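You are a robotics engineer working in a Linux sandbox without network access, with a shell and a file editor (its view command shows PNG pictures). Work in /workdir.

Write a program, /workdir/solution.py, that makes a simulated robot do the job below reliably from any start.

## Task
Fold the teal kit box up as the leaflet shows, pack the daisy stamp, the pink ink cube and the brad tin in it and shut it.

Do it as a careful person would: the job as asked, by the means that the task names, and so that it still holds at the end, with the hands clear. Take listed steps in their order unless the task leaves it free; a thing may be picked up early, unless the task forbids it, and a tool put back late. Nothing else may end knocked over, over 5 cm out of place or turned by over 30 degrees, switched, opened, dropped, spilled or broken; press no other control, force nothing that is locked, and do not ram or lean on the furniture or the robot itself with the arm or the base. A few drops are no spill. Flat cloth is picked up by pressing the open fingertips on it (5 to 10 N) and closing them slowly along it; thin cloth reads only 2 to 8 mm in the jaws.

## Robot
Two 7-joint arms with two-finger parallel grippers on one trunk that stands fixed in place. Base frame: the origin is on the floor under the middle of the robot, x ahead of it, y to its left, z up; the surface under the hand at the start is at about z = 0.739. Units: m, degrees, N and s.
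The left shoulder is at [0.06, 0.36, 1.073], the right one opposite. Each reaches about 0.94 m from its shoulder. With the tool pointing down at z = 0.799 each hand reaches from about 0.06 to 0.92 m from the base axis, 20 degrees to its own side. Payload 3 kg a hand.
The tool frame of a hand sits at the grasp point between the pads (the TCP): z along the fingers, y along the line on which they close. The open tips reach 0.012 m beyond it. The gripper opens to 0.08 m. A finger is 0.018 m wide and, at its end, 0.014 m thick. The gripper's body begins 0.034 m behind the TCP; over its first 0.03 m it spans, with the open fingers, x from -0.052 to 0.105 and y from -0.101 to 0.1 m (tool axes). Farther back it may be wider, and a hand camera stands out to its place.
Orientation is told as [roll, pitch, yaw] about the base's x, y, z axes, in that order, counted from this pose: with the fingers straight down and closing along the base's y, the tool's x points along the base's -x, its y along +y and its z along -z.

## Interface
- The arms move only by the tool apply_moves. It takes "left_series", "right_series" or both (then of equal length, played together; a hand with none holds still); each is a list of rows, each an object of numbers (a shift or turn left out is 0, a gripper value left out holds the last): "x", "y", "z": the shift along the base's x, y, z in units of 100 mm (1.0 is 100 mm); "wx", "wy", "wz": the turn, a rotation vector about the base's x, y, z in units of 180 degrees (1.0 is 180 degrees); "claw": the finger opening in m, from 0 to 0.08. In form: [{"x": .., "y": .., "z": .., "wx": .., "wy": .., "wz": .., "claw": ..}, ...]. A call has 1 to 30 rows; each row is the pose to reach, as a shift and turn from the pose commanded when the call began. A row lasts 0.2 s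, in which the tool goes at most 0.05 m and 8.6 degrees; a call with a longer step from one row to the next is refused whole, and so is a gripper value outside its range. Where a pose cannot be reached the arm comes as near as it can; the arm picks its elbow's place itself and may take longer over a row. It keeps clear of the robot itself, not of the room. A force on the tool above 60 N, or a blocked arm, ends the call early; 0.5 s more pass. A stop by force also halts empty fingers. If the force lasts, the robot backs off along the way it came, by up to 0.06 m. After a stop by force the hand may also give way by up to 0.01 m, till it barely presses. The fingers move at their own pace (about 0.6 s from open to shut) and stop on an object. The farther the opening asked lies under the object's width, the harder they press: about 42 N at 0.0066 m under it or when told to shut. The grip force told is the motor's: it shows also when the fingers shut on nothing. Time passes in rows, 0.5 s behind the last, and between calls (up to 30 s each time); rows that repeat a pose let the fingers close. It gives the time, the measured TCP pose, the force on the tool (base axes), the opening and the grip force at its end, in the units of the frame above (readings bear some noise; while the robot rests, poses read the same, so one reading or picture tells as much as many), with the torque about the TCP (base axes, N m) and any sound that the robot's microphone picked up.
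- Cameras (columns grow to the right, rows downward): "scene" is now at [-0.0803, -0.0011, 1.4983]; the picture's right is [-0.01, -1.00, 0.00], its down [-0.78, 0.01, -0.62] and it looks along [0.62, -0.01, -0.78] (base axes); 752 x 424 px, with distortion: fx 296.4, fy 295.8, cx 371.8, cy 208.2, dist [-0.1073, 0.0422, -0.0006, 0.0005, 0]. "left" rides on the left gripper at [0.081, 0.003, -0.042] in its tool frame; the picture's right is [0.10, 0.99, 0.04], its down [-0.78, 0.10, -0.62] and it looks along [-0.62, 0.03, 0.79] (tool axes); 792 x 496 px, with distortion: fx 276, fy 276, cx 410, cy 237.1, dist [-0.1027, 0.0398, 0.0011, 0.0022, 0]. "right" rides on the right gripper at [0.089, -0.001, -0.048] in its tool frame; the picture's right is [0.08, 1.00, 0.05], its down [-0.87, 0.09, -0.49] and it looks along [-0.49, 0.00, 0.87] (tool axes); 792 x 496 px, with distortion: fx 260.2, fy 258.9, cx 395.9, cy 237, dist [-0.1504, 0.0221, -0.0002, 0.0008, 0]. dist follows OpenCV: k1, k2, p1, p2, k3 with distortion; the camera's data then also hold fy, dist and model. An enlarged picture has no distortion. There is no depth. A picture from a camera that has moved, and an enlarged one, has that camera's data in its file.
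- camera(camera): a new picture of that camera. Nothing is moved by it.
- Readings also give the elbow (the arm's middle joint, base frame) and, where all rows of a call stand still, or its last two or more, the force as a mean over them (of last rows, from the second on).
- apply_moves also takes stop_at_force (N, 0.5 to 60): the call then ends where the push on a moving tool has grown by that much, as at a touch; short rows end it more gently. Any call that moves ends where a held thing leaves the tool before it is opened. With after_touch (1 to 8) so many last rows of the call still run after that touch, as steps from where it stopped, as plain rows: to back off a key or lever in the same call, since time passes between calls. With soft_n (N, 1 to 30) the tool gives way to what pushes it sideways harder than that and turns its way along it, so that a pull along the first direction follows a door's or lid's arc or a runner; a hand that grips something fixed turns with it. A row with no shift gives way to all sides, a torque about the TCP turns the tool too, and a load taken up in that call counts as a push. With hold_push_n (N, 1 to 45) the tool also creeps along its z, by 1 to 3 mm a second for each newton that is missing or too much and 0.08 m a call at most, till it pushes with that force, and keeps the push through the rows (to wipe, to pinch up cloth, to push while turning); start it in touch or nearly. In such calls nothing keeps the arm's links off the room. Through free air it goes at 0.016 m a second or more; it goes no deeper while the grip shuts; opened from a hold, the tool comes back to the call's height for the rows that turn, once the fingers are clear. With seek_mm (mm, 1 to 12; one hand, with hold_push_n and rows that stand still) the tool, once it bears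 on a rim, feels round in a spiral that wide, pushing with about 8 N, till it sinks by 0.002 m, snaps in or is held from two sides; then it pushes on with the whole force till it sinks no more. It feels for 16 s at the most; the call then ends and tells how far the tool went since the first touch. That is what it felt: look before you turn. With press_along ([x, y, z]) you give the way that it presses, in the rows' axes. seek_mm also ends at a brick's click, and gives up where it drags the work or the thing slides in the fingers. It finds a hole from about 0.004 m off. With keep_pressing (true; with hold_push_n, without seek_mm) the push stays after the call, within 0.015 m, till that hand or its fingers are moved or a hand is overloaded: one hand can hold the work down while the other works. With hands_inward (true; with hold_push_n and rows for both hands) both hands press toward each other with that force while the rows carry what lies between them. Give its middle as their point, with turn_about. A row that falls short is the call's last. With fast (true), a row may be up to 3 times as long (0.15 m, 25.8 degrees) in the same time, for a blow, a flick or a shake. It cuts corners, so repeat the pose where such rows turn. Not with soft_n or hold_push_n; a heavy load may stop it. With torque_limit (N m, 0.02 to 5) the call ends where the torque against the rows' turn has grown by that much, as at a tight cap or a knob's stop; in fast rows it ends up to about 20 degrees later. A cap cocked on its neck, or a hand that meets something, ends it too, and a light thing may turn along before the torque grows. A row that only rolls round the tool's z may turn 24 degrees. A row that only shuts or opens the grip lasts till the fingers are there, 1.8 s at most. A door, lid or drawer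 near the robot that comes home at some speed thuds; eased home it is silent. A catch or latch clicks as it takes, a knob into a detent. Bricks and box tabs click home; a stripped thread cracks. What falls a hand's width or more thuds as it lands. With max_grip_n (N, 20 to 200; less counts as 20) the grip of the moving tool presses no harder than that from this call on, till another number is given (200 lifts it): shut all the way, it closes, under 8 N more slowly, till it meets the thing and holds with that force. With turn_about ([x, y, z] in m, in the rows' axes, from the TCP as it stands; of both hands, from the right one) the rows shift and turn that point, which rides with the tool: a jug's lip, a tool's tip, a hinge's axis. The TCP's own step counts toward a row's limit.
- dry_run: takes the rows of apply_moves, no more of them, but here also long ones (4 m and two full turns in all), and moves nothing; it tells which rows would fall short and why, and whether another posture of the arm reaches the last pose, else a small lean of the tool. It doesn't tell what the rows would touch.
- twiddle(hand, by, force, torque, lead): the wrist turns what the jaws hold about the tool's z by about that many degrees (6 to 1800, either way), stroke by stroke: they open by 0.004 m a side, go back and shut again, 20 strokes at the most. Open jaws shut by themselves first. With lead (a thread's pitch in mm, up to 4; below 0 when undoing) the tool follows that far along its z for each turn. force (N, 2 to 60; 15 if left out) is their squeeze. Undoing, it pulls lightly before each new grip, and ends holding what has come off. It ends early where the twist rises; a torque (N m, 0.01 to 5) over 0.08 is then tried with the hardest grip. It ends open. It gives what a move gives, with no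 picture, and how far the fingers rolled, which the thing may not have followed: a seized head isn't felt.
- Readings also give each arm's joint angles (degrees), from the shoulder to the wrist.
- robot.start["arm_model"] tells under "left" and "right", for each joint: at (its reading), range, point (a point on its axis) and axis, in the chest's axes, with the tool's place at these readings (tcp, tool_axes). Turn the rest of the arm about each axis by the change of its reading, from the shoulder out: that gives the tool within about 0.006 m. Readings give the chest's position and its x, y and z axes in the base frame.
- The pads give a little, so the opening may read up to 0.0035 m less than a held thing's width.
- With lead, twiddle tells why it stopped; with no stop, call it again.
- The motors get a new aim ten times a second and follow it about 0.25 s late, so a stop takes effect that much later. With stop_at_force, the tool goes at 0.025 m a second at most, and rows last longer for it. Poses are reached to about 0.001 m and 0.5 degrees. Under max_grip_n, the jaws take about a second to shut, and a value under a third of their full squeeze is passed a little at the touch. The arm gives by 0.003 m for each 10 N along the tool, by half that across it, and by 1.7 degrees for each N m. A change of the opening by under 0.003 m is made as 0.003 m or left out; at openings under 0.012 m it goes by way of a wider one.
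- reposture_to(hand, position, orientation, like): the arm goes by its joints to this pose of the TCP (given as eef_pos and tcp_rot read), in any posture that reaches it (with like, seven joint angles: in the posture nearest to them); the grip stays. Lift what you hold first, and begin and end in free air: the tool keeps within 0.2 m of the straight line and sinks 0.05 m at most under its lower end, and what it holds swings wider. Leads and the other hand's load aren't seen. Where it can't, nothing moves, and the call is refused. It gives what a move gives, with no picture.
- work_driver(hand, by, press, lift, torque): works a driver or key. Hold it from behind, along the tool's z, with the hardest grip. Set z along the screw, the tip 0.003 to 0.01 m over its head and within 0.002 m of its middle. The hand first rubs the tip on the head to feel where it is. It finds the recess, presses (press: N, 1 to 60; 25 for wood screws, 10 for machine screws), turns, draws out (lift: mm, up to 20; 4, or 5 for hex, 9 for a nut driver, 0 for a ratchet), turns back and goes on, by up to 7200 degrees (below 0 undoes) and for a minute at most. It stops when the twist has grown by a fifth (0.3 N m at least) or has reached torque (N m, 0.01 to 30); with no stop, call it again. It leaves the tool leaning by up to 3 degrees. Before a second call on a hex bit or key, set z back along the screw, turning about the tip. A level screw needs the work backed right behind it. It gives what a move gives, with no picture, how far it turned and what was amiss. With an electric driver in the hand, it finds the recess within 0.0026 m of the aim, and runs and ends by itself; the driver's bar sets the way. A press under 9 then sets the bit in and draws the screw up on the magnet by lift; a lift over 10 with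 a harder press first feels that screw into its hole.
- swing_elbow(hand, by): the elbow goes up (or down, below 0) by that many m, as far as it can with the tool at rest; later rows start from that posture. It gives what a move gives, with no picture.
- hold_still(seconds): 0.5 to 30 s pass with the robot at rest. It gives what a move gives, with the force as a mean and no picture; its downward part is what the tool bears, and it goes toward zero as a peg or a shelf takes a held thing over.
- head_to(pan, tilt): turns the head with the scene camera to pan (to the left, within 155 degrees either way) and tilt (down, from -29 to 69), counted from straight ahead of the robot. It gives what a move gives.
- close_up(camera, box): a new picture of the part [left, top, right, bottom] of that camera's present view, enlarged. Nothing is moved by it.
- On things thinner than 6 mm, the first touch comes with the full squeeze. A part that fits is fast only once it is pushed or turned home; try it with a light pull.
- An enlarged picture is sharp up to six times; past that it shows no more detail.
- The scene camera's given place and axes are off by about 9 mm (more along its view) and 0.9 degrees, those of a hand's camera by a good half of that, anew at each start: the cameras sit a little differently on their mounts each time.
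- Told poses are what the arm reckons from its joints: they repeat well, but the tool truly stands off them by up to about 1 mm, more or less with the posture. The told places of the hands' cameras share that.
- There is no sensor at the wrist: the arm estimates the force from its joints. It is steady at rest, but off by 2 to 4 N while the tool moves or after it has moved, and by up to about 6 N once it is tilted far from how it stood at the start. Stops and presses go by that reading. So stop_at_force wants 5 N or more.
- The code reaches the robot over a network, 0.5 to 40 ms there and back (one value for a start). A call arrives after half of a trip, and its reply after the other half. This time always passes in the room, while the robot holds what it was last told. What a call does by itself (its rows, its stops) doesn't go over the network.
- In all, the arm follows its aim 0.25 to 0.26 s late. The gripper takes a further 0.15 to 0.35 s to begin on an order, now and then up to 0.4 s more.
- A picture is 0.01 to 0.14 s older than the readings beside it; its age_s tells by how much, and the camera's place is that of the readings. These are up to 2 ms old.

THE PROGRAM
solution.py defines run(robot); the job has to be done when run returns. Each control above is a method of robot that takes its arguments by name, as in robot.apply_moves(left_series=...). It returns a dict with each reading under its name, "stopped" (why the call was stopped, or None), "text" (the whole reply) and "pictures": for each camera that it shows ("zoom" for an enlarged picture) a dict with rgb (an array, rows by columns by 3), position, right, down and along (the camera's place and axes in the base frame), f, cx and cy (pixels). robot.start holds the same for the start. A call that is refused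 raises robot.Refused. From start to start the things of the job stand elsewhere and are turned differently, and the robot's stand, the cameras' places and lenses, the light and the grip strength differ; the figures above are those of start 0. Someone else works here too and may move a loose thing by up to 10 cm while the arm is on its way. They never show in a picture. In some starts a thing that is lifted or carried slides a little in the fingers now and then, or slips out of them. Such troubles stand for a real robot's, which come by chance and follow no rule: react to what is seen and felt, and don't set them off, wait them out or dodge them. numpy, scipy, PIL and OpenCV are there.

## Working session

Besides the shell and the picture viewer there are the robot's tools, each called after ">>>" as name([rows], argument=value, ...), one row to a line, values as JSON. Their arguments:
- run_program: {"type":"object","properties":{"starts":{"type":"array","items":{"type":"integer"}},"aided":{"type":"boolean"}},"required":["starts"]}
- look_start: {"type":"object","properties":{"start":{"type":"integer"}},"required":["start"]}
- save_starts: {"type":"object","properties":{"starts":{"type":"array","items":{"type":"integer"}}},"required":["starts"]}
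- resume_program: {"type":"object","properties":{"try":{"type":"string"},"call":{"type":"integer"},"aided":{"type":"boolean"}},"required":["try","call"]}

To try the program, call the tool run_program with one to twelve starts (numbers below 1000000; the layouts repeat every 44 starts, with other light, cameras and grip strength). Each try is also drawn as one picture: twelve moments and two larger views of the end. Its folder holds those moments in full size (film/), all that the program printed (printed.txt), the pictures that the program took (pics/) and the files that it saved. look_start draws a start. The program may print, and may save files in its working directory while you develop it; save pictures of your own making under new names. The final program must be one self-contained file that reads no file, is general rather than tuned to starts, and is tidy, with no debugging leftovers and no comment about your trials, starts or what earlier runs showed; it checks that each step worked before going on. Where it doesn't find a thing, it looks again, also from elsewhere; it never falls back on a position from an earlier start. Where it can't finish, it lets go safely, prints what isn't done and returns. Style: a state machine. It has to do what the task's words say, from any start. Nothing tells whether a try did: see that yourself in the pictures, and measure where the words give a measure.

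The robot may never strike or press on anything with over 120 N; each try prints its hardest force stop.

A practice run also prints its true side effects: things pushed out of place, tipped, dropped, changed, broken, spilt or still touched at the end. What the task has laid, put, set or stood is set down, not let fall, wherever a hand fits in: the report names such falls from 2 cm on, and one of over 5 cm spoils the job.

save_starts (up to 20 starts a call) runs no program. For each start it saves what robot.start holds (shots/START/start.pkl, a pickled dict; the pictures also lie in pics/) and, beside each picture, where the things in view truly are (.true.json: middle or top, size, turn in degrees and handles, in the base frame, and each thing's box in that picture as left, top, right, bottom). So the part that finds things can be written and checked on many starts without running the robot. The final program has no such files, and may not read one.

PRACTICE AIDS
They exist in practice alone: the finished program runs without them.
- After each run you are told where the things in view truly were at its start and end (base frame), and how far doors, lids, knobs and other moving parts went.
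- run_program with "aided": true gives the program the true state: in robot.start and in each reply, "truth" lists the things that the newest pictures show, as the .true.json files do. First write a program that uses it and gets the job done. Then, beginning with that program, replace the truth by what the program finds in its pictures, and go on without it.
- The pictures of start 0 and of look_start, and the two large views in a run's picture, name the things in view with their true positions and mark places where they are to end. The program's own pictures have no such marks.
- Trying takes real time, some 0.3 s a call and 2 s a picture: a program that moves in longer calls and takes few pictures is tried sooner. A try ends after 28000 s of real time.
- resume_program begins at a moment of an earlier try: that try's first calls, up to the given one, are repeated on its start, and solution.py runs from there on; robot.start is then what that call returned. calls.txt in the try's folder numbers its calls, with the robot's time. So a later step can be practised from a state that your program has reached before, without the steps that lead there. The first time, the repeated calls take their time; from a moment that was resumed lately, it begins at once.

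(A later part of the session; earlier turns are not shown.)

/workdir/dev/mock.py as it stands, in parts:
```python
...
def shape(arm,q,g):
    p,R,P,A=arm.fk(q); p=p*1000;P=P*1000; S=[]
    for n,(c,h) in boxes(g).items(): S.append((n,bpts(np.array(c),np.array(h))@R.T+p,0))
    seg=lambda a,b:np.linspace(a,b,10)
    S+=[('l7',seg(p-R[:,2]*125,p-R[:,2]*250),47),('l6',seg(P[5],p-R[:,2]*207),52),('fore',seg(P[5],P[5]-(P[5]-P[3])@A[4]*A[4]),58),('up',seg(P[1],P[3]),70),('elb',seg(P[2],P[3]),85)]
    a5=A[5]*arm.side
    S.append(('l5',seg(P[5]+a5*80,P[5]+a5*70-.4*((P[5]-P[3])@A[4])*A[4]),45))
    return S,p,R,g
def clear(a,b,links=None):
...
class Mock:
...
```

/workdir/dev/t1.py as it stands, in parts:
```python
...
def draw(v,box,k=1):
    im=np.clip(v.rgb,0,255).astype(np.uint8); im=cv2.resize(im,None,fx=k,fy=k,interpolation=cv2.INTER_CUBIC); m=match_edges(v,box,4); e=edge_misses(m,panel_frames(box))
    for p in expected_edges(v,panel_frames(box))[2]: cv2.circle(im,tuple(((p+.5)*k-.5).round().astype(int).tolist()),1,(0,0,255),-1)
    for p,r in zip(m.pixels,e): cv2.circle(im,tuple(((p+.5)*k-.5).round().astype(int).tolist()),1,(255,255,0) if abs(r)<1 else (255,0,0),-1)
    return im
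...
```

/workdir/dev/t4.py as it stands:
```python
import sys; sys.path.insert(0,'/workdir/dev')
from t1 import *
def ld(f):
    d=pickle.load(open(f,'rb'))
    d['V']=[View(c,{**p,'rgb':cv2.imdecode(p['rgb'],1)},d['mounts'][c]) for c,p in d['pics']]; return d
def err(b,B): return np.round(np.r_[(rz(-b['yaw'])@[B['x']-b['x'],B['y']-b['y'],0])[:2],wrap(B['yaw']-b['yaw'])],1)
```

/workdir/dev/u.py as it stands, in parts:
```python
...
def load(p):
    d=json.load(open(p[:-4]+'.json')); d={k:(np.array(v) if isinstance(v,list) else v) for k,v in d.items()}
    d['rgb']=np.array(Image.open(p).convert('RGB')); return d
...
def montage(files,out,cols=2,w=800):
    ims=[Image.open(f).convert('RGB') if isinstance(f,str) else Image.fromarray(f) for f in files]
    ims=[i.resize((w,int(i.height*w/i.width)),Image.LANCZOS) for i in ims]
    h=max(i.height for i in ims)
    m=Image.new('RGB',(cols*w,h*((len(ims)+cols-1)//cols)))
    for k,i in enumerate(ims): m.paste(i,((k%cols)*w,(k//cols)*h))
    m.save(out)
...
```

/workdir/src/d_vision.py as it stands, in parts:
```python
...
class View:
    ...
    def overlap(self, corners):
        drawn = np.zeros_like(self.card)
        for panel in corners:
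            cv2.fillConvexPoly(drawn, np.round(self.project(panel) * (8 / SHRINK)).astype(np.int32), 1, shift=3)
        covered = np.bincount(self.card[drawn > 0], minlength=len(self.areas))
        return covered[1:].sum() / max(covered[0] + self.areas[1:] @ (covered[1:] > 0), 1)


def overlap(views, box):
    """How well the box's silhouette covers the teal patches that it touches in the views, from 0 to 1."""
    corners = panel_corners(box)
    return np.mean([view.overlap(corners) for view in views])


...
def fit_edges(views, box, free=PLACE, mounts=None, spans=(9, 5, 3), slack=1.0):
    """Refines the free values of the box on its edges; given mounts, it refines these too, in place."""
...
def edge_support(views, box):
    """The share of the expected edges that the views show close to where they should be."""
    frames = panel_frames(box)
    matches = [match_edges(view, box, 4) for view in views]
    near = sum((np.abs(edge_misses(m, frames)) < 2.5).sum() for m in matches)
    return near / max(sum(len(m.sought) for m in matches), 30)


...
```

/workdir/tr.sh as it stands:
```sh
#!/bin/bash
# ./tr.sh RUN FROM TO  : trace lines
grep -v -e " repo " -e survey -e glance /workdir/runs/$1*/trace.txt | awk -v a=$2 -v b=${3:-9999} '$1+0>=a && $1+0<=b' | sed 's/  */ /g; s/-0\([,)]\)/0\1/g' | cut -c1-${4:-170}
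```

>>> run_program(starts=[24,37,22,32,55,98], aided=true)

```text
start 24: the program ran to its end; ended at 805 s after 453 calls; force stops 0; side effects: none; picture: runs/047_start24/film.png
truly, at the start (base frame, m): teal kit box middle [0.484, -0.031, 0.746], turned 180.0 degrees; daisy stamp middle [0.504, 0.37, 0.76], turned -65.0 degrees; teal kit box inside top [0.484, -0.033, 0.747], turned 180.0 degrees; pink ink cube middle [0.517, 0.304, 0.759], turned 112.0 degrees; brad tin middle [0.541, 0.2, 0.759], turned -51.0 degrees; teal kit box back wall middle [0.483, -0.127, 0.746], turned to -0.0 degrees (shut 90.0, open 0.0); kit goods board middle [0.528, 0.29, 0.747], turned 9.0 degrees; teal kit box right side middle [0.372, -0.031, 0.746], turned to 0.0 degrees (shut 90.0, open 0.0); teal kit box left side middle [0.595, -0.032, 0.746], turned to -0.0 degrees (shut 90.0, open 0.0); teal kit box front wall middle [0.484, 0.065, 0.746], turned to -0.0 degrees (shut 90.0, open 0.0); teal kit box right back ear middle [0.372, -0.126, 0.746], turned to 0.0 degrees (shut 90.0, open 0.0); teal kit box left back ear middle [0.594, -0.128, 0.746], turned to 0.0 degrees (shut 90.0, open 0.0); teal kit box wall top middle [0.484, 0.093, 0.746], turned to -0.0 degrees (shut 90.0, open 0.0); teal kit box right front ear middle [0.373, 0.067, 0.746], turned to -0.0 degrees (shut 90.0, open 0.0); teal kit box left front ear middle [0.595, 0.066, 0.746], turned to -0.0 degrees (shut 90.0, open 0.0); teal kit box lid middle [0.482, -0.218, 0.746], turned to 0.0 degrees (shut 90.0, open 0.0)
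truly, at the end (base frame, m): teal kit box middle [0.459, -0.015, 0.746], turned -180.0 degrees; daisy stamp middle [0.511, -0.019, 0.757], turned 1.0 degrees; teal kit box inside top [0.459, -0.017, 0.747], turned -180.0 degrees; pink ink cube middle [0.517, 0.304, 0.759], turned 112.0 degrees; brad tin middle [0.541, 0.2, 0.759], turned -51.0 degrees; teal kit box lid flap middle [0.46, -0.23, 0.877], turned to 55.1 degrees (shut 90.0, open 0.0); kit goods board middle [0.528, 0.29, 0.747], turned 9.0 degrees; teal kit box wall top middle [0.459, 0.053, 0.795], turned to 82.3 degrees (shut 90.0, open 0.0); teal kit box front wall middle [0.459, 0.056, 0.77], turned to 89.5 degrees (shut 90.0, open 0.0); teal kit box inner wall middle [0.459, 0.049, 0.771], turned to 96.7 degrees (shut 90.0, open 0.0); teal kit box lid middle [0.459, -0.179, 0.816], turned to -0.4 degrees (shut 90.0, open 0.0); teal kit box left lid wing middle [0.542, -0.17, 0.833], turned to 89.4 degrees (shut 90.0, open 0.0); teal kit box right lid wing middle [0.377, -0.17, 0.833], turned to 89.9 degrees (shut 90.0, open 0.0); teal kit box left side middle [0.546, -0.015, 0.77], turned to 88.9 degrees (shut 90.0, open 0.0); teal kit box right side middle [0.372, -0.016, 0.77], turned to 88.9 degrees (shut 90.0, open 0.0); teal kit box back wall middle [0.459, -0.106, 0.761], turned to 37.8 degrees (shut 90.0, open 0.0)
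truly, parts that move: teal kit box back wall turns from 90 (shut) to 0 (open) degrees: -0 at the start, -1.4 to 86 on the way, 37.8 at the end; teal kit box right side turns from 90 (shut) to 0 (open) degrees: 0 at the start, 0 to 135.8 on the way, 88.9 at the end; teal kit box left side turns from 90 (shut) to 0 (open) degrees: -0 at the start, -0 to 136.8 on the way, 88.9 at the end; teal kit box front wall turns from 90 (shut) to 0 (open) degrees: -0 at the start, -0 to 90.6 on the way, 89.5 at the end; teal kit box right back ear turns from 90 (shut) to 0 (open) degrees: 0 at the start, -2.8 to 147.3 on the way, 86.3 at the end; teal kit box left back ear turns from 90 (shut) to 0 (open) degrees: 0 at the start, -4.6 to 148.1 on the way, 86.9 at the end; teal kit box wall top turns from 90 (shut) to 0 (open) degrees: -0 at the start, -0 to 98.1 on the way, 82.3 at the end; teal kit box right front ear turns from 90 (shut) to 0 (open) degrees: -0 at the start, -2.8 to 143.9 on the way, 89.6 at the end
Setback in the state act: the box is no longer where it was

start 37: the program ran to its end; ended at 241 s after 151 calls; force stops 0; side effects: none; picture: runs/047_start37/film.png
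truly, at the start (base frame, m): teal kit box middle [0.39, -0.068, 0.733], turned -150.0 degrees; daisy stamp middle [0.455, 0.311, 0.747], turned -142.0 degrees; teal kit box inside top [0.39, -0.07, 0.734], turned -150.0 degrees; pink ink cube middle [0.412, 0.213, 0.747], turned -125.0 degrees; brad tin middle [0.379, 0.168, 0.746], turned -96.0 degrees; teal kit box left side middle [0.486, -0.013, 0.733], turned to 0.0 degrees (shut 90.0, open 0.0); teal kit box left back ear middle [0.533, -0.097, 0.733], turned to 0.0 degrees (shut 90.0, open 0.0); teal kit box back wall middle [0.437, -0.152, 0.733], turned to -0.0 degrees (shut 90.0, open 0.0); teal kit box left front ear middle [0.438, 0.071, 0.733], turned to -0.0 degrees (shut 90.0, open 0.0); teal kit box left lid wing middle [0.571, -0.184, 0.733], turned to 0.0 degrees (shut 90.0, open 0.0); teal kit box front wall middle [0.342, 0.015, 0.733], turned to -0.0 degrees (shut 90.0, open 0.0); teal kit box lid middle [0.482, -0.231, 0.733], turned to 0.0 degrees (shut 90.0, open 0.0); kit goods board middle [0.427, 0.239, 0.734], turned -39.0 degrees; teal kit box wall top middle [0.328, 0.04, 0.733], turned to -0.0 degrees (shut 90.0, open 0.0); teal kit box right side middle [0.293, -0.123, 0.733], turned to 0.0 degrees (shut 90.0, open 0.0); teal kit box right back ear middle [0.34, -0.206, 0.733], turned to 0.0 degrees (shut 90.0, open 0.0)
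truly, at the end (base frame, m): teal kit box middle [0.389, -0.067, 0.733], turned -150.0 degrees; daisy stamp middle [0.455, 0.311, 0.747], turned -142.0 degrees; teal kit box inside top [0.39, -0.069, 0.734], turned -150.0 degrees; pink ink cube middle [0.412, 0.213, 0.747], turned -125.0 degrees; brad tin middle [0.379, 0.168, 0.746], turned -96.0 degrees; teal kit box lid flap middle [0.525, -0.305, 0.733], turned to 0.0 degrees (shut 90.0, open 0.0); teal kit box right lid wing middle [0.396, -0.282, 0.733], turned to 0.0 degrees (shut 90.0, open 0.0); kit goods board middle [0.427, 0.239, 0.734], turned -39.0 degrees; teal kit box lid middle [0.482, -0.23, 0.733], turned to 0.0 degrees (shut 90.0, open 0.0); teal kit box right back ear middle [0.34, -0.205, 0.733], turned to 0.0 degrees (shut 90.0, open 0.0); teal kit box left lid wing middle [0.571, -0.183, 0.733], turned to 0.0 degrees (shut 90.0, open 0.0); teal kit box back wall middle [0.437, -0.151, 0.733], turned to -0.0 degrees (shut 90.0, open 0.0)
truly, parts that move: teal kit box left side turns from 90 (shut) to 0 (open) degrees: 0 at the start, 0 to 0 on the way, 0 at the end; teal kit box left back ear turns from 90 (shut) to 0 (open) degrees: 0 at the start, 0 to 0 on the way, 0 at the end; teal kit box back wall turns from 90 (shut) to 0 (open) degrees: -0 at the start, -0 to -0 on the way, -0 at the end; teal kit box left front ear turns from 90 (shut) to 0 (open) degrees: -0 at the start, -0 to -0 on the way, 0 at the end; teal kit box left lid wing turns from 90 (shut) to 0 (open) degrees: 0 at the start, 0 to 0 on the way, 0 at the end; teal kit box front wall turns from 90 (shut) to 0 (open) degrees: -0 at the start, -0 to -0 on the way, 0 at the end; teal kit box lid turns from 90 (shut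) to 0 (open) degrees: 0 at the start, 0 to 0 on the way, 0 at the end; teal kit box wall top turns from 90 (shut) to 0 (open) degrees: -0 at the start, -0 to -0 on the way, -0 at the end
Setback in the state act: stopped in row 3 (right hand): the arm was blocked (forearm on something outside); the commanded pose is now the measured one
Setback in the state act: stopped in row 3 (right hand): the arm was blocked; the commanded pose is now the measured one
Setback in the state act: stopped in row 3 (right hand): the arm was blocked; the commanded pose is now the measured one
Setback in the state act: stopped in row 3 (right hand): the arm was blocked (forearm on something outside); the commanded pose is now the measured one
Setback in the state act: stopped in row 3 (right hand): the arm was blocked; the commanded pose is now the measured one
Setback in the state act: stopped in row 3 (right hand): the arm was blocked; the commanded pose is now the measured one
Not done: find the box, raise the left side, raise the right side, turn the left ears in, turn the right ears in, lock the front wall, raise the back wall, fold the left wing, fold the right wing, fold the flap, pack the daisy stamp, pack the pink ink cube, pack the brad tin, shut the lid.

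start 22: the program ran to its end; ended at 819 s after 458 calls; force stops 0; side effects: none; picture: runs/047_start22/film.png
truly, at the start (base frame, m): teal kit box middle [0.445, -0.274, 0.742], turned 172.0 degrees; daisy stamp middle [0.298, 0.026, 0.756], turned -104.0 degrees; teal kit box inside top [0.445, -0.276, 0.743], turned 172.0 degrees; pink ink cube middle [0.353, 0.013, 0.755], turned 123.0 degrees; brad tin middle [0.43, -0.041, 0.755], turned -111.0 degrees; teal kit box back wall middle [0.431, -0.369, 0.742], turned to -0.0 degrees (shut 90.0, open 0.0); teal kit box lid middle [0.418, -0.459, 0.742], turned to 0.0 degrees (shut 90.0, open 0.0); teal kit box left back ear middle [0.541, -0.385, 0.742], turned to 0.0 degrees (shut 90.0, open 0.0); teal kit box right back ear middle [0.322, -0.353, 0.742], turned to 0.0 degrees (shut 90.0, open 0.0); teal kit box left lid wing middle [0.517, -0.477, 0.742], turned to 0.0 degrees (shut 90.0, open 0.0); teal kit box right lid wing middle [0.318, -0.448, 0.742], turned to 0.0 degrees (shut 90.0, open 0.0); teal kit box left side middle [0.555, -0.29, 0.742], turned to -0.0 degrees (shut 90.0, open 0.0); teal kit box right side middle [0.335, -0.258, 0.742], turned to 0.0 degrees (shut 90.0, open 0.0); teal kit box lid flap middle [0.405, -0.545, 0.742], turned to 0.0 degrees (shut 90.0, open 0.0); kit goods board middle [0.358, 0.0, 0.743], turned 76.0 degrees; teal kit box front wall middle [0.459, -0.179, 0.742], turned to -0.0 degrees (shut 90.0, open 0.0)
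truly, at the end (base frame, m): teal kit box middle [0.444, -0.196, 0.742], turned 180.0 degrees; daisy stamp middle [0.495, -0.198, 0.753], turned -90.0 degrees; teal kit box inside top [0.444, -0.198, 0.743], turned 180.0 degrees; pink ink cube middle [0.353, 0.013, 0.755], turned 123.0 degrees; brad tin middle [0.43, -0.041, 0.755], turned -111.0 degrees; teal kit box lid flap middle [0.444, -0.411, 0.873], turned to 55.0 degrees (shut 90.0, open 0.0); kit goods board middle [0.358, 0.0, 0.743], turned 76.0 degrees; teal kit box wall top middle [0.444, -0.127, 0.791], turned to 81.6 degrees (shut 90.0, open 0.0); teal kit box front wall middle [0.444, -0.124, 0.766], turned to 89.5 degrees (shut 90.0, open 0.0); teal kit box inner wall middle [0.444, -0.131, 0.767], turned to 97.5 degrees (shut 90.0, open 0.0); teal kit box lid middle [0.444, -0.359, 0.813], turned to -0.4 degrees (shut 90.0, open 0.0); teal kit box right front ear middle [0.387, -0.128, 0.767], turned to 89.6 degrees (shut 90.0, open 0.0); teal kit box left lid wing middle [0.526, -0.35, 0.829], turned to 89.4 degrees (shut 90.0, open 0.0); teal kit box right lid wing middle [0.362, -0.35, 0.829], turned to 89.2 degrees (shut 90.0, open 0.0); teal kit box left side middle [0.531, -0.196, 0.766], turned to 88.9 degrees (shut 90.0, open 0.0); teal kit box right side middle [0.357, -0.196, 0.766], turned to 88.9 degrees (shut 90.0, open 0.0)
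truly, parts that move: teal kit box back wall turns from 90 (shut) to 0 (open) degrees: -0 at the start, -1.9 to 86.1 on the way, 38 at the end; teal kit box lid turns from 90 (shut) to 0 (open) degrees: 0 at the start, -0.4 to 1.6 on the way, -0.4 at the end; teal kit box left back ear turns from 90 (shut) to 0 (open) degrees: 0 at the start, -3.4 to 145.7 on the way, 85.6 at the end; teal kit box right back ear turns from 90 (shut) to 0 (open) degrees: 0 at the start, -4 to 145.6 on the way, 85.5 at the end; teal kit box left lid wing turns from 90 (shut) to 0 (open) degrees: 0 at the start, 0 to 150.9 on the way, 89.4 at the end; teal kit box right lid wing turns from 90 (shut) to 0 (open) degrees: 0 at the start, 0 to 150.5 on the way, 89.2 at the end; teal kit box left side turns from 90 (shut) to 0 (open) degrees: -0 at the start, -0 to 136.2 on the way, 88.9 at the end; teal kit box right side turns from 90 (shut) to 0 (open) degrees: 0 at the start, 0 to 136.5 on the way, 88.9 at the end

start 32: the program ran to its end; ended at 259 s after 167 calls; force stops 0; side effects: kit box lid is still touched; kit box left back ear is still touched; picture: runs/047_start32/film.png
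truly, at the start (base frame, m): teal kit box middle [0.611, -0.184, 0.739], turned -89.0 degrees; daisy stamp middle [0.652, 0.063, 0.753], turned -42.0 degrees; teal kit box inside top [0.613, -0.184, 0.74], turned -89.0 degrees; pink ink cube middle [0.703, 0.126, 0.752], turned -145.0 degrees; brad tin middle [0.793, 0.167, 0.753], turned 104.0 degrees; teal kit box front wall middle [0.515, -0.186, 0.739], turned to -0.0 degrees (shut 90.0, open 0.0); teal kit box wall top middle [0.487, -0.186, 0.739], turned to -0.0 degrees (shut 90.0, open 0.0); teal kit box inner wall middle [0.459, -0.187, 0.739], turned to -0.0 degrees (shut 90.0, open 0.0); teal kit box right front ear middle [0.516, -0.297, 0.739], turned to -0.0 degrees (shut 90.0, open 0.0); teal kit box right side middle [0.613, -0.295, 0.739], turned to -0.0 degrees (shut 90.0, open 0.0); teal kit box left front ear middle [0.512, -0.075, 0.739], turned to -0.0 degrees (shut 90.0, open 0.0); teal kit box left side middle [0.609, -0.073, 0.739], turned to -0.0 degrees (shut 90.0, open 0.0); kit goods board middle [0.73, 0.121, 0.74], turned 139.0 degrees; teal kit box back wall middle [0.707, -0.182, 0.739], turned to -0.0 degrees (shut 90.0, open 0.0); teal kit box right back ear middle [0.709, -0.293, 0.739], turned to 0.0 degrees (shut 90.0, open 0.0); teal kit box left back ear middle [0.705, -0.071, 0.739], turned to 0.0 degrees (shut 90.0, open 0.0)
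truly, at the end (base frame, m): teal kit box middle [0.53, -0.168, 0.739], turned -80.0 degrees; daisy stamp middle [0.652, 0.063, 0.753], turned -42.0 degrees; teal kit box inside top [0.531, -0.167, 0.74], turned -80.0 degrees; pink ink cube middle [0.703, 0.126, 0.752], turned -145.0 degrees; brad tin middle [0.793, 0.167, 0.753], turned 104.0 degrees; teal kit box left back ear middle [0.569, -0.093, 0.765], turned to 125.9 degrees (shut 90.0, open 0.0); teal kit box right lid wing middle [0.734, -0.234, 0.739], turned to 0.3 degrees (shut 90.0, open 0.0); teal kit box left side middle [0.514, -0.08, 0.763], turned to 84.9 degrees (shut 90.0, open 0.0); teal kit box lid middle [0.714, -0.136, 0.739], turned to 0.0 degrees (shut 90.0, open 0.0); teal kit box back wall middle [0.624, -0.151, 0.739], turned to -0.0 degrees (shut 90.0, open 0.0); teal kit box lid flap middle [0.799, -0.121, 0.739], turned to 0.1 degrees (shut 90.0, open 0.0); teal kit box right back ear middle [0.639, -0.241, 0.763], turned to -1.1 degrees (shut 90.0, open 0.0); teal kit box left front ear middle [0.45, -0.121, 0.766], turned to 84.9 degrees (shut 90.0, open 0.0); teal kit box right side middle [0.545, -0.257, 0.763], turned to 80.2 degrees (shut 90.0, open 0.0); teal kit box front wall middle [0.435, -0.184, 0.739], turned to 1.0 degrees (shut 90.0, open 0.0); teal kit box left lid wing middle [0.7, -0.036, 0.739], turned to 0.0 degrees (shut 90.0, open 0.0)
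truly, parts that move: teal kit box front wall turns from 90 (shut) to 0 (open) degrees: -0 at the start, -0 to 1 on the way, 1 at the end; teal kit box wall top turns from 90 (shut) to 0 (open) degrees: -0 at the start, -0 to -0 on the way, -0 at the end; teal kit box inner wall turns from 90 (shut) to 0 (open) degrees: -0 at the start, -0 to -0 on the way, -0 at the end; teal kit box right front ear turns from 90 (shut) to 0 (open) degrees: -0 at the start, -3.4 to 0.1 on the way, -1.1 at the end; teal kit box right side turns from 90 (shut) to 0 (open) degrees: -0 at the start, -0 to 136.1 on the way, 80.2 at the end; teal kit box left front ear turns from 90 (shut) to 0 (open) degrees: -0 at the start, -0.6 to 144.8 on the way, 84.9 at the end; teal kit box left side turns from 90 (shut) to 0 (open) degrees: -0 at the start, -0 to 134.5 on the way, 84.9 at the end; teal kit box back wall turns from 90 (shut) to 0 (open) degrees: -0 at the start, -0.8 to -0 on the way, -0 at the end
Setback in the state act: a pose was out of reach
Setback in the state let go: a pose was out of reach
Setback in the state let go: a pose was out of reach
Setback in the state let go: a pose was out of reach
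Setback in the state let go: a pose was out of reach
Setback in the state let go: a pose was out of reach
Setback in the state let go: a pose was out of reach
Setback in the state let go: a pose was out of reach
Setback in the state let go: a pose was out of reach
Setback in the state let go: a pose was out of reach
Setback in the state let go: a pose was out of reach
Setback in the state let go: a pose was out of reach
Setback in the state let go: a pose was out of reach
Setback in the state let go: a pose was out of reach
Setback in the state let go: a pose was out of reach
Setback in the state let go: a pose was out of reach
Setback in the state let go: a pose was out of reach
Setback in the state let go: a pose was out of reach
Setback in the state let go: a pose was out of reach
Setback in the state let go: a pose was out of reach
Setback in the state let go: a pose was out of reach
Setback in the state let go: a pose was out of reach
Setback in the state let go: a pose was out of reach
Setback in the state let go: a pose was out of reach
Setback in the state let go: a pose was out of reach
Setback in the state stand back: a pose was out of reach
Not done: turn the left ears in, turn the right ears in, lock the front wall, raise the back wall, fold the left wing, fold the right wing, fold the flap, pack the daisy stamp, pack the pink ink cube, pack the brad tin, shut the lid.

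start 55: the program ran to its end; ended at 857 s after 500 calls; force stops 1, the hardest at 60 N; side effects: none; picture: runs/047_start55/film.png
truly, at the start (base frame, m): teal kit box middle [0.539, -0.148, 0.732], turned -153.0 degrees; daisy stamp middle [0.722, 0.026, 0.747], turned 147.0 degrees; teal kit box inside top [0.539, -0.15, 0.734], turned -153.0 degrees; pink ink cube middle [0.695, 0.091, 0.747], turned 26.0 degrees; brad tin middle [0.696, 0.157, 0.746], turned -173.0 degrees; teal kit box right lid wing middle [0.535, -0.364, 0.732], turned to 0.0 degrees (shut 90.0, open 0.0); teal kit box right back ear middle [0.483, -0.284, 0.732], turned to 0.0 degrees (shut 90.0, open 0.0); teal kit box back wall middle [0.582, -0.234, 0.732], turned to -0.0 degrees (shut 90.0, open 0.0); teal kit box lid middle [0.623, -0.315, 0.732], turned to 0.0 degrees (shut 90.0, open 0.0); teal kit box right side middle [0.439, -0.199, 0.732], turned to -0.0 degrees (shut 90.0, open 0.0); teal kit box lid flap middle [0.662, -0.393, 0.732], turned to 0.0 degrees (shut 90.0, open 0.0); teal kit box left lid wing middle [0.714, -0.273, 0.732], turned to 0.0 degrees (shut 90.0, open 0.0); teal kit box left back ear middle [0.681, -0.184, 0.732], turned to 0.0 degrees (shut 90.0, open 0.0); teal kit box inner wall middle [0.47, -0.013, 0.732], turned to -0.0 degrees (shut 90.0, open 0.0); teal kit box left side middle [0.638, -0.098, 0.732], turned to -0.0 degrees (shut 90.0, open 0.0); teal kit box right front ear middle [0.395, -0.112, 0.732], turned to -0.0 degrees (shut 90.0, open 0.0)
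truly, at the end (base frame, m): teal kit box middle [0.489, -0.09, 0.732], turned 175.0 degrees; daisy stamp middle [0.541, -0.098, 0.744], turned 175.0 degrees; teal kit box inside top [0.489, -0.092, 0.734], turned 175.0 degrees; pink ink cube middle [0.695, 0.091, 0.747], turned 26.0 degrees; brad tin middle [0.696, 0.157, 0.746], turned -173.0 degrees; teal kit box lid flap middle [0.47, -0.307, 0.861], turned to 53.5 degrees (shut 90.0, open 0.0); teal kit box wall top middle [0.495, -0.022, 0.782], turned to 83.2 degrees (shut 90.0, open 0.0); teal kit box front wall middle [0.495, -0.019, 0.757], turned to 89.4 degrees (shut 90.0, open 0.0); teal kit box inner wall middle [0.494, -0.026, 0.758], turned to 95.9 degrees (shut 90.0, open 0.0); teal kit box lid middle [0.475, -0.254, 0.802], turned to -0.7 degrees (shut 90.0, open 0.0); teal kit box left lid wing middle [0.558, -0.252, 0.818], turned to 88.6 degrees (shut 90.0, open 0.0); teal kit box right lid wing middle [0.393, -0.238, 0.818], turned to 88.7 degrees (shut 90.0, open 0.0); kit goods board middle [0.708, 0.096, 0.734], turned -161.0 degrees; teal kit box right side middle [0.402, -0.083, 0.757], turned to 88.9 degrees (shut 90.0, open 0.0); teal kit box left side middle [0.575, -0.098, 0.757], turned to 88.9 degrees (shut 90.0, open 0.0); teal kit box back wall middle [0.481, -0.181, 0.747], turned to 37.3 degrees (shut 90.0, open 0.0)
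truly, parts that move: teal kit box right lid wing turns from 90 (shut) to 0 (open) degrees: 0 at the start, 0 to 149.9 on the way, 88.7 at the end; teal kit box right back ear turns from 90 (shut) to 0 (open) degrees: 0 at the start, -5.5 to 150.1 on the way, 84.8 at the end; teal kit box back wall turns from 90 (shut) to 0 (open) degrees: -0 at the start, -2.8 to 85.7 on the way, 37.3 at the end; teal kit box lid turns from 90 (shut) to 0 (open) degrees: 0 at the start, -0.7 to 2.1 on the way, -0.7 at the end; teal kit box right side turns from 90 (shut) to 0 (open) degrees: -0 at the start, -0 to 137.2 on the way, 88.9 at the end; teal kit box lid flap turns from 90 (shut) to 0 (open) degrees: 0 at the start, 0 to 92.8 on the way, 53.5 at the end; teal kit box left lid wing turns from 90 (shut) to 0 (open) degrees: 0 at the start, 0 to 149.7 on the way, 88.6 at the end; teal kit box left back ear turns from 90 (shut) to 0 (open) degrees: 0 at the start, -2.8 to 145.6 on the way, 84.7 at the end
Setback in the state act: the box is no longer where it was

start 98: the program ran to its end; ended at 793 s after 441 calls; force stops 0; side effects: none; picture: runs/047_start98/film.png
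truly, at the start (base frame, m): teal kit box middle [0.599, -0.232, 0.741], turned -157.0 degrees; daisy stamp middle [0.556, 0.094, 0.755], turned 85.0 degrees; teal kit box inside top [0.6, -0.233, 0.743], turned -157.0 degrees; pink ink cube middle [0.606, 0.124, 0.755], turned -67.0 degrees; brad tin middle [0.658, 0.226, 0.754], turned 117.0 degrees; teal kit box right front ear middle [0.459, -0.185, 0.741], turned to -0.0 degrees (shut 90.0, open 0.0); teal kit box right side middle [0.496, -0.275, 0.741], turned to 0.0 degrees (shut 90.0, open 0.0); teal kit box front wall middle [0.562, -0.143, 0.741], turned to -0.0 degrees (shut 90.0, open 0.0); kit goods board middle [0.601, 0.146, 0.742], turned 134.0 degrees; teal kit box wall top middle [0.551, -0.117, 0.741], turned to -0.0 degrees (shut 90.0, open 0.0); teal kit box inner wall middle [0.54, -0.092, 0.741], turned to -0.0 degrees (shut 90.0, open 0.0); teal kit box right back ear middle [0.533, -0.363, 0.741], turned to 0.0 degrees (shut 90.0, open 0.0); teal kit box back wall middle [0.636, -0.321, 0.741], turned to -0.0 degrees (shut 90.0, open 0.0); teal kit box left front ear middle [0.664, -0.099, 0.741], turned to -0.0 degrees (shut 90.0, open 0.0); teal kit box left side middle [0.702, -0.189, 0.741], turned to -0.0 degrees (shut 90.0, open 0.0); teal kit box right lid wing middle [0.58, -0.446, 0.741], turned to 0.0 degrees (shut 90.0, open 0.0)
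truly, at the end (base frame, m): teal kit box middle [0.521, -0.075, 0.741], turned 180.0 degrees; daisy stamp middle [0.573, -0.079, 0.753], turned 91.0 degrees; teal kit box inside top [0.521, -0.077, 0.743], turned 180.0 degrees; pink ink cube middle [0.606, 0.124, 0.755], turned -67.0 degrees; brad tin middle [0.658, 0.226, 0.754], turned 117.0 degrees; teal kit box lid flap middle [0.521, -0.288, 0.874], turned to 55.3 degrees (shut 90.0, open 0.0); kit goods board middle [0.601, 0.146, 0.742], turned 134.0 degrees; teal kit box wall top middle [0.521, -0.007, 0.791], turned to 82.6 degrees (shut 90.0, open 0.0); teal kit box front wall middle [0.521, -0.003, 0.766], turned to 89.5 degrees (shut 90.0, open 0.0); teal kit box inner wall middle [0.521, -0.011, 0.767], turned to 96.5 degrees (shut 90.0, open 0.0); teal kit box lid middle [0.521, -0.237, 0.813], turned to -0.1 degrees (shut 90.0, open 0.0); teal kit box left lid wing middle [0.603, -0.228, 0.829], turned to 87.9 degrees (shut 90.0, open 0.0); teal kit box right lid wing middle [0.438, -0.228, 0.829], turned to 88.5 degrees (shut 90.0, open 0.0); teal kit box right side middle [0.434, -0.075, 0.766], turned to 88.9 degrees (shut 90.0, open 0.0); teal kit box left side middle [0.608, -0.075, 0.766], turned to 88.9 degrees (shut 90.0, open 0.0); teal kit box back wall middle [0.521, -0.166, 0.756], turned to 38.5 degrees (shut 90.0, open 0.0)
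truly, parts that move: teal kit box right front ear turns from 90 (shut) to 0 (open) degrees: -0 at the start, -4.6 to 146.1 on the way, 89.6 at the end; teal kit box right side turns from 90 (shut) to 0 (open) degrees: 0 at the start, 0 to 136.7 on the way, 88.9 at the end; teal kit box front wall turns from 90 (shut) to 0 (open) degrees: -0 at the start, -0.1 to 90.7 on the way, 89.5 at the end; teal kit box wall top turns from 90 (shut) to 0 (open) degrees: -0 at the start, -0 to 97.2 on the way, 82.6 at the end; teal kit box inner wall turns from 90 (shut) to 0 (open) degrees: -0 at the start, -0 to 107.4 on the way, 96.5 at the end; teal kit box right back ear turns from 90 (shut) to 0 (open) degrees: 0 at the start, -4.6 to 146.8 on the way, 86.1 at the end; teal kit box back wall turns from 90 (shut) to 0 (open) degrees: -0 at the start, -1.6 to 86.2 on the way, 38.5 at the end; teal kit box left front ear turns from 90 (shut) to 0 (open) degrees: -0 at the start, -1.2 to 142.2 on the way, 89.6 at the end
```

```bash
cd /workdir; tail -6 runs/047_start24/log.txt | cut -c1-160; for s in 24 55 37 32; do grep -B1 -m2 SETBACK runs/047_start$s/log.txt | cut -c1-200; done; tail -3 runs/047_start24/trace.txt | cut -c1-150; grep -h "60 N\|above" runs/047_start55/trace.txt | cut -c1-200
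```

```text
  File "solution.py", line 1533, in f
    say(f'{spy.n}|{name}|'+base64.b64encode(pickle.dumps(d)).decode(),f='states.txt')
                                            ~~~~~~~~~~~~^^^
_pickle.PicklingError: Can't pickle <class '<run_path>.Found'>: import of module '<run_path>' failed

#453 END 805s RS=89 LS=89 RFE=90 LFE=90 RBE=86 LBE=87 FW=90 WT=82 IW=97 BW=38 LID=-0 RW=90 LW=89 FL=55
#391 704s == set the tray upright
#396 SETBACK the box is no longer where it was ['set_upright:1228', 'pinch:997', 'glance:1517']
#173 249s == turn the left ears in
#181 SETBACK the box is no longer where it was ['turn_ears:1133', 'glance:1517', 'glance:939']
#0 0s == find the box
#25 SETBACK stopped in row 3 (right hand): the arm was blocked (forearm on something outside); the commanded pose is now the measured one ['look_round:953', 'allround:1512', 'view_all_round:918']
#25 43s == find the box
#50 SETBACK stopped in row 3 (right hand): the arm was blocked; the commanded pose is now the measured one ['look_round:953', 'allround:1512', 'view_all_round:918']
#127 glance  err(-1.2,2.8,0.7)
#142 SETBACK a pose was out of reach ['turn_ears:1136', 'go:837', 'move:298']
449 survey:925 hold |    
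453 survey:925  L(-2.1,-259.8,240.0)F(-1,1,1)g80 R(2.6,400.0,239.5)F(-1,0,1)g80 |    
== pack the pink ink cube
204 turn_e:1137 hold L(-65.1,-28.7,40.9)F(-1,-1,0)g5 R(57.6,196.6,17.1)F(1,-3,2)g40 | BW=-1 box(-1,1,0) stopped (right hand): the force on the tool passed its limit at 60 N (the readings are from afte
```

```bash
cd /workdir && ./tr.sh 047_start32 139 146 150; sed -n '/^14[1-5] /p' runs/047_start32/joints.txt | cut -c1-120; sed -n '143,146p' runs/047_start32/calls.txt | cut -c1-400; ./tr.sh 047_start55 196 208 130;  sed -n '/^2[015] /p' runs/047_start37/joints.txt | cut -d']' -f2
```

```text
140 turn_e:1134 L(-94.7,112.7,40.8)F(-2,-2,0)g36 | box(0,1,0) 
141 turn_e:1135 L(-94.6,112.2,40.4)F(-2,-2,0)g4 | 
142 turn_e:1136 L(-52.2,42.0,42.1)F(-2,1,1)g4 | LS=85 LBE=126 ['left hand out of reach, approached as far as the arm can: row 21 (row 21: the arm woul
143 L(-52.1,41.9,41.9)F(-2,1,1)g4 | ['left hand out of reach, approached as far as the arm can: row 1 (row 1: the arm would meet the other arm; short 
144 L(-52.1,41.9,41.9)F(-2,1,1)g4 | ['left hand out of reach, approached as far as the arm can: row 1 (row 1: the arm would meet the other arm; short 
145 L(-52.1,41.9,41.9)F(-2,1,1)g4 | ['left hand out of reach, approached as far as the arm can: row 1 (row 1: the arm would meet the other arm; short 
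146 L(-52.1,41.9,41.9)F(-2,1,1)g4 | ['left hand out of reach, approached as far as the arm can: row 1 (row 1: the arm would meet the other arm; short 
141 [10.2, 52.1, 27.5, 95.5, -23.8, 30.4, 56.6] [-18.3, 59.6, 34.9, 89.1, -21.8, 40.8, -81.1] 
142 [6.9, 59.9, 44.4, 89.9, -50.0, 51.1, -47.8] [-18.2, 59.6, 34.9, 89.1, -21.8, 40.8, -81.1] 
143 [6.9, 59.9, 44.3, 89.8, -49.9, 51.1, -47.7] [-18.2, 59.6, 34.9, 89.1, -21.8, 40.8, -81.1] 
144 [6.9, 59.9, 44.3, 89.8, -49.9, 51.1, -47.7] [-18.2, 59.6, 34.9, 89.1, -21.8, 40.8, -81.1] 
145 [6.9, 59.9, 44.3, 89.8, -49.9, 51.1, -47.7] [-18.2, 59.6, 34.9, 89.1, -21.8, 40.8, -81.1] 
143 242.0 s apply_moves
144 242.7 s apply_moves
145 243.4 s apply_moves
146 244.2 s apply_moves
196 turn_e:1127 P R(59.9,195.2,16.7)F(5,-10,28)g40 | 
198 turn_e:1132 L(-102.7,-112.4,84.9)F(0,-1,1)g36 | 
199 turn_e:1133 hold L(-102.7,-112.3,84.9)F(0,-1,1)g36 R(59.9,195.2,16.7)F(5,-10,28)g40 | 
201 turn_e:1134 L(-95.2,-112.1,40.8)F(-1,-2,1)g36 | box(-2,0,0) 
202 turn_e:1135 L(-94.4,-112.0,40.2)F(-1,-1,1)g6 | LFE=0 box(-2,1,0) 
203 turn_e:1136 L(-64.5,-29.1,41.1)F(0,1,0)g5 | LS=83 LFE=145 BW=-3 LID=2 box(-1,1,0) t1 
204 turn_e:1137 hold L(-65.1,-28.7,40.9)F(-1,-1,0)g5 R(57.6,196.6,17.1)F(1,-3,2)g40 | BW=-1 box(-1,1,0) stopped (right hand): the 
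205 turn_e:1138 L(-45.6,-67.7,44.2)F(-1,-1,-1)g4 | LS=79 LFE=89 LID=0 
206 turn_e:1139 L(-45.9,-67.8,43.2)F(0,-1,-1)g30 | LFE=79 
207 turn_e:1140 L(-48.7,-67.8,93.3)F(-1,-1,0)g30 | 
208 turn_e:1131 L(-96.4,-79.9,214.4)F(-2,0,0)g30 | 
 [-108.0, 36.9, 120.2, 158.7, -41.9, 50.4, 3.0
 [-108.0, 36.9, 120.2, 158.8, -41.9, 50.4, 3.0
 [-115.7, 41.5, 116.9, 158.8, -46.7, 53.7, -4.4
```

```bash
cd /workdir/dev && export OMP_NUM_THREADS=1 && cat > t10.py <<'F'
from t4 import *
ims=[]; R={}
for f in sorted(sum((glob.glob(f'/workdir/runs/{a}/gl_*.pkl') for a in sys.argv[1:]),[])):
    d=ld(f); V=d['V']; B=d['true']; b=fit_edges(V,d['before'],spans=(14,7,4),slack=.1); s=edge_support(V,b)
    rs=np.random.RandomState(0); o=[]
    for k in range(3):
        a=rs.rand()*6.28; r=rs.uniform(20,60); w={**d['before'],'x':b['x']+r*np.cos(a),'y':b['y']+r*np.sin(a)}; w=fit_edges(V,w,spans=(14,7,4),slack=.1); o.append((edge_support(V,w),overlap(V,w)))
    R.setdefault('true',[]).append((s,overlap(V,b))); R.setdefault('moved',[]).extend(o)
    if s<.5 or np.abs(err(b,B)).max()>3: print(f[14:-4],round(s,2),round(overlap(V,b),2),err(d['before'],B),err(b,B)); ims+=[draw(V[0],b)]*int(s<.43)
for k in R: print(k,np.round(np.percentile(R[k],[0,5,50,90,95,100],axis=0).T,2).tolist())
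if ims: montage(ims[:4],'m.png',2,700)
F
python3 t10.py '047*'
```

```text
047_start24/gl_396 0.41 0.92 [ 1.3 -1.5 -0.5] [ 1.4 -1.4 -0.7]
047_start24/gl_411 0.48 0.92 [ 1.3 -1.6 -0.5] [ 1.6 -1.8 -0.7]
047_start55/gl_181 0.38 0.95 [0.3 0.2 0.3] [-2.3  1.5 -0.1]
047_start98/gl_145 0.54 0.97 [-1.8  1.7  0.2] [-4.8  1.2 -0.1]
047_start98/gl_284 0.45 0.94 [-0.5 -1.5  0.3] [0.7 0.  0.3]
047_start98/gl_316 0.85 0.95 [ 0.3 -2.5 -0.5] [ 0.4 -3.1 -0.5]
true [[0.38, 0.51, 0.8, 0.95, 0.98, 1.0], [0.68, 0.84, 0.95, 0.98, 0.98, 0.99]]
moved [[0.0, 0.0, 0.03, 0.1, 0.15, 0.26], [0.47, 0.54, 0.71, 0.84, 0.87, 0.94]]
```

View /workdir/dev/m.png

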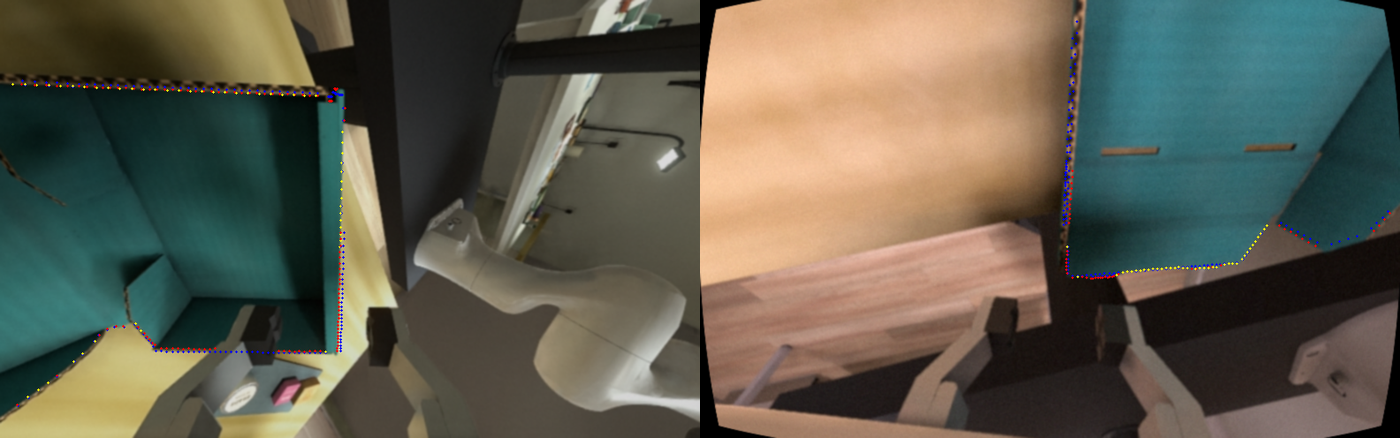

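```bash
cd /workdir && export OMP_NUM_THREADS=1 && cat > dev/t11.py <<'F'
"""clearances of real runs from joints.txt"""
import sys; sys.path.insert(0,'/workdir/dev')
import mock as M, numpy as np, pickle, glob, re, json
R=pickle.load(open('/workdir/dev/rooms.pkl','rb'))
for d in sorted(sum((glob.glob(f'/workdir/runs/{a}') for a in sys.argv[1:]),[])):
    n=int(d.split('start')[1])%44; m=M.Mock(n if n<40 else 0); W={}; tr={}; st=''
    for l in open(d+'/trace.txt'):
        w=l.split()
        if w[0]=='==': st=''.join(x[:3] for x in w[1:] if x!='the')
        elif w[0].isdigit(): tr[w[0]]=(st,w[1])
    for l in open(d+'/joints.txt'):
        q=[np.radians(json.loads(x)) for x in re.findall(r'\[[^\]]*\]',l)[:2]]; k=l.split()[0]
        sh=[M.shape(m.arm[h],x,.03) for h,x in zip(('left','right'),q)]; V=[]
        if np.linalg.norm(sh[0][1]-sh[1][1])<380: V+=[('link',*M.clear(*sh,True),32),('hand',*M.clear(*sh,False),15)]
        for h,x in zip(('left','right'),q):
            g=np.degrees(np.minimum(x-m.arm[h].rng[:,0],m.arm[h].rng[:,1]-x)); V.append(('joint',g.min(),f'{h[0]}J{g.argmin()+1}',3))
        if n<40:
            a,far=R[n]['end']; V+=[('wall',(far+45-pts[:,:2]@[np.cos(np.radians(a)),np.sin(np.radians(a))]).min()-r,nm,35) for nm,pts,r in sh[1][0]]
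        for kind,v,t,lim in V:
            key=(tr[k][0],kind)
            if v<lim and v<W.get(key,(1e9,))[0]: W[key]=(round(v),t,k,tr[k][1])
    print(d[14:],'; '.join(f'{a} {b} '+' '.join(map(str,v)) for (a,b),v in W.items()))
F
python3 dev/t11.py '047*' 044_start24
```

```text
044_start24 railefsid hand 14 blk/blk 96 crease:994; rairigsid hand 14 blk/blk 126 crease:994; locfrowal link 29 body/l7 254 lock_f:1066; locfrowal hand 12 body/blk 254 lock_f:1066; raibacwal wall -1 elb 286 tilt_t:1086
047_start22 rairigsid hand 13 blk/blk 144 crease:1107; turlefearin link 17 l6/l5 180 turn_e:1138; turrigearin joint 1 rJ4 198 turn_e:1133; locfrowal joint 0 rJ4 236 lock_f:1162; locfrowal link 30 body/l7 273 lock_f:1179; locfrowal hand 12 body/blk 273 lock_f:1179; folfla hand 13 body/blk 395 catch_:1062; folfla link 28 l7/blk 399 crease:1106
047_start24 railefsid hand 13 blk/blk 96 crease:1107; rairigsid hand 14 blk/blk 125 crease:1106; locfrowal link 27 body/l7 254 lock_f:1179; locfrowal hand 11 body/blk 254 lock_f:1179; folfla hand 11 body/blk 379 crease:1105; folfla link 27 l7/blk 380 crease:1106
047_start32 rairigsid hand 15 blk/blk 109 crease:1107; turlefearin link 24 l6/l5 167 L(-52.1,41.9,42.0)F(-2,1,1)g4
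047_start37 
047_start55 railefsid hand 14 blk/blk 133 crease:1107; rairigsid hand 13 blk/blk 162 crease:1106; turrigearin joint 1 rJ4 234 turn_e:1132; locfrowal link 29 body/l7 309 lock_f:1179; locfrowal hand 13 body/blk 309 lock_f:1179; folfla hand 13 body/blk 436 catch_:1061; folfla link 29 l7/blk 441 crease:1106
047_start98 finbox wall 27 cam 33 look_r:953; railefsid hand 15 blk/blk 97 crease:1107; rairigsid hand 14 blk/blk 126 crease:1106; locfrowal link 31 body/l7 255 lock_f:1179; locfrowal hand 13 body/blk 255 lock_f:1179; folfla hand 14 body/blk 381 crease:1105; folfla link 29 l7/blk 383 crease:1107
```

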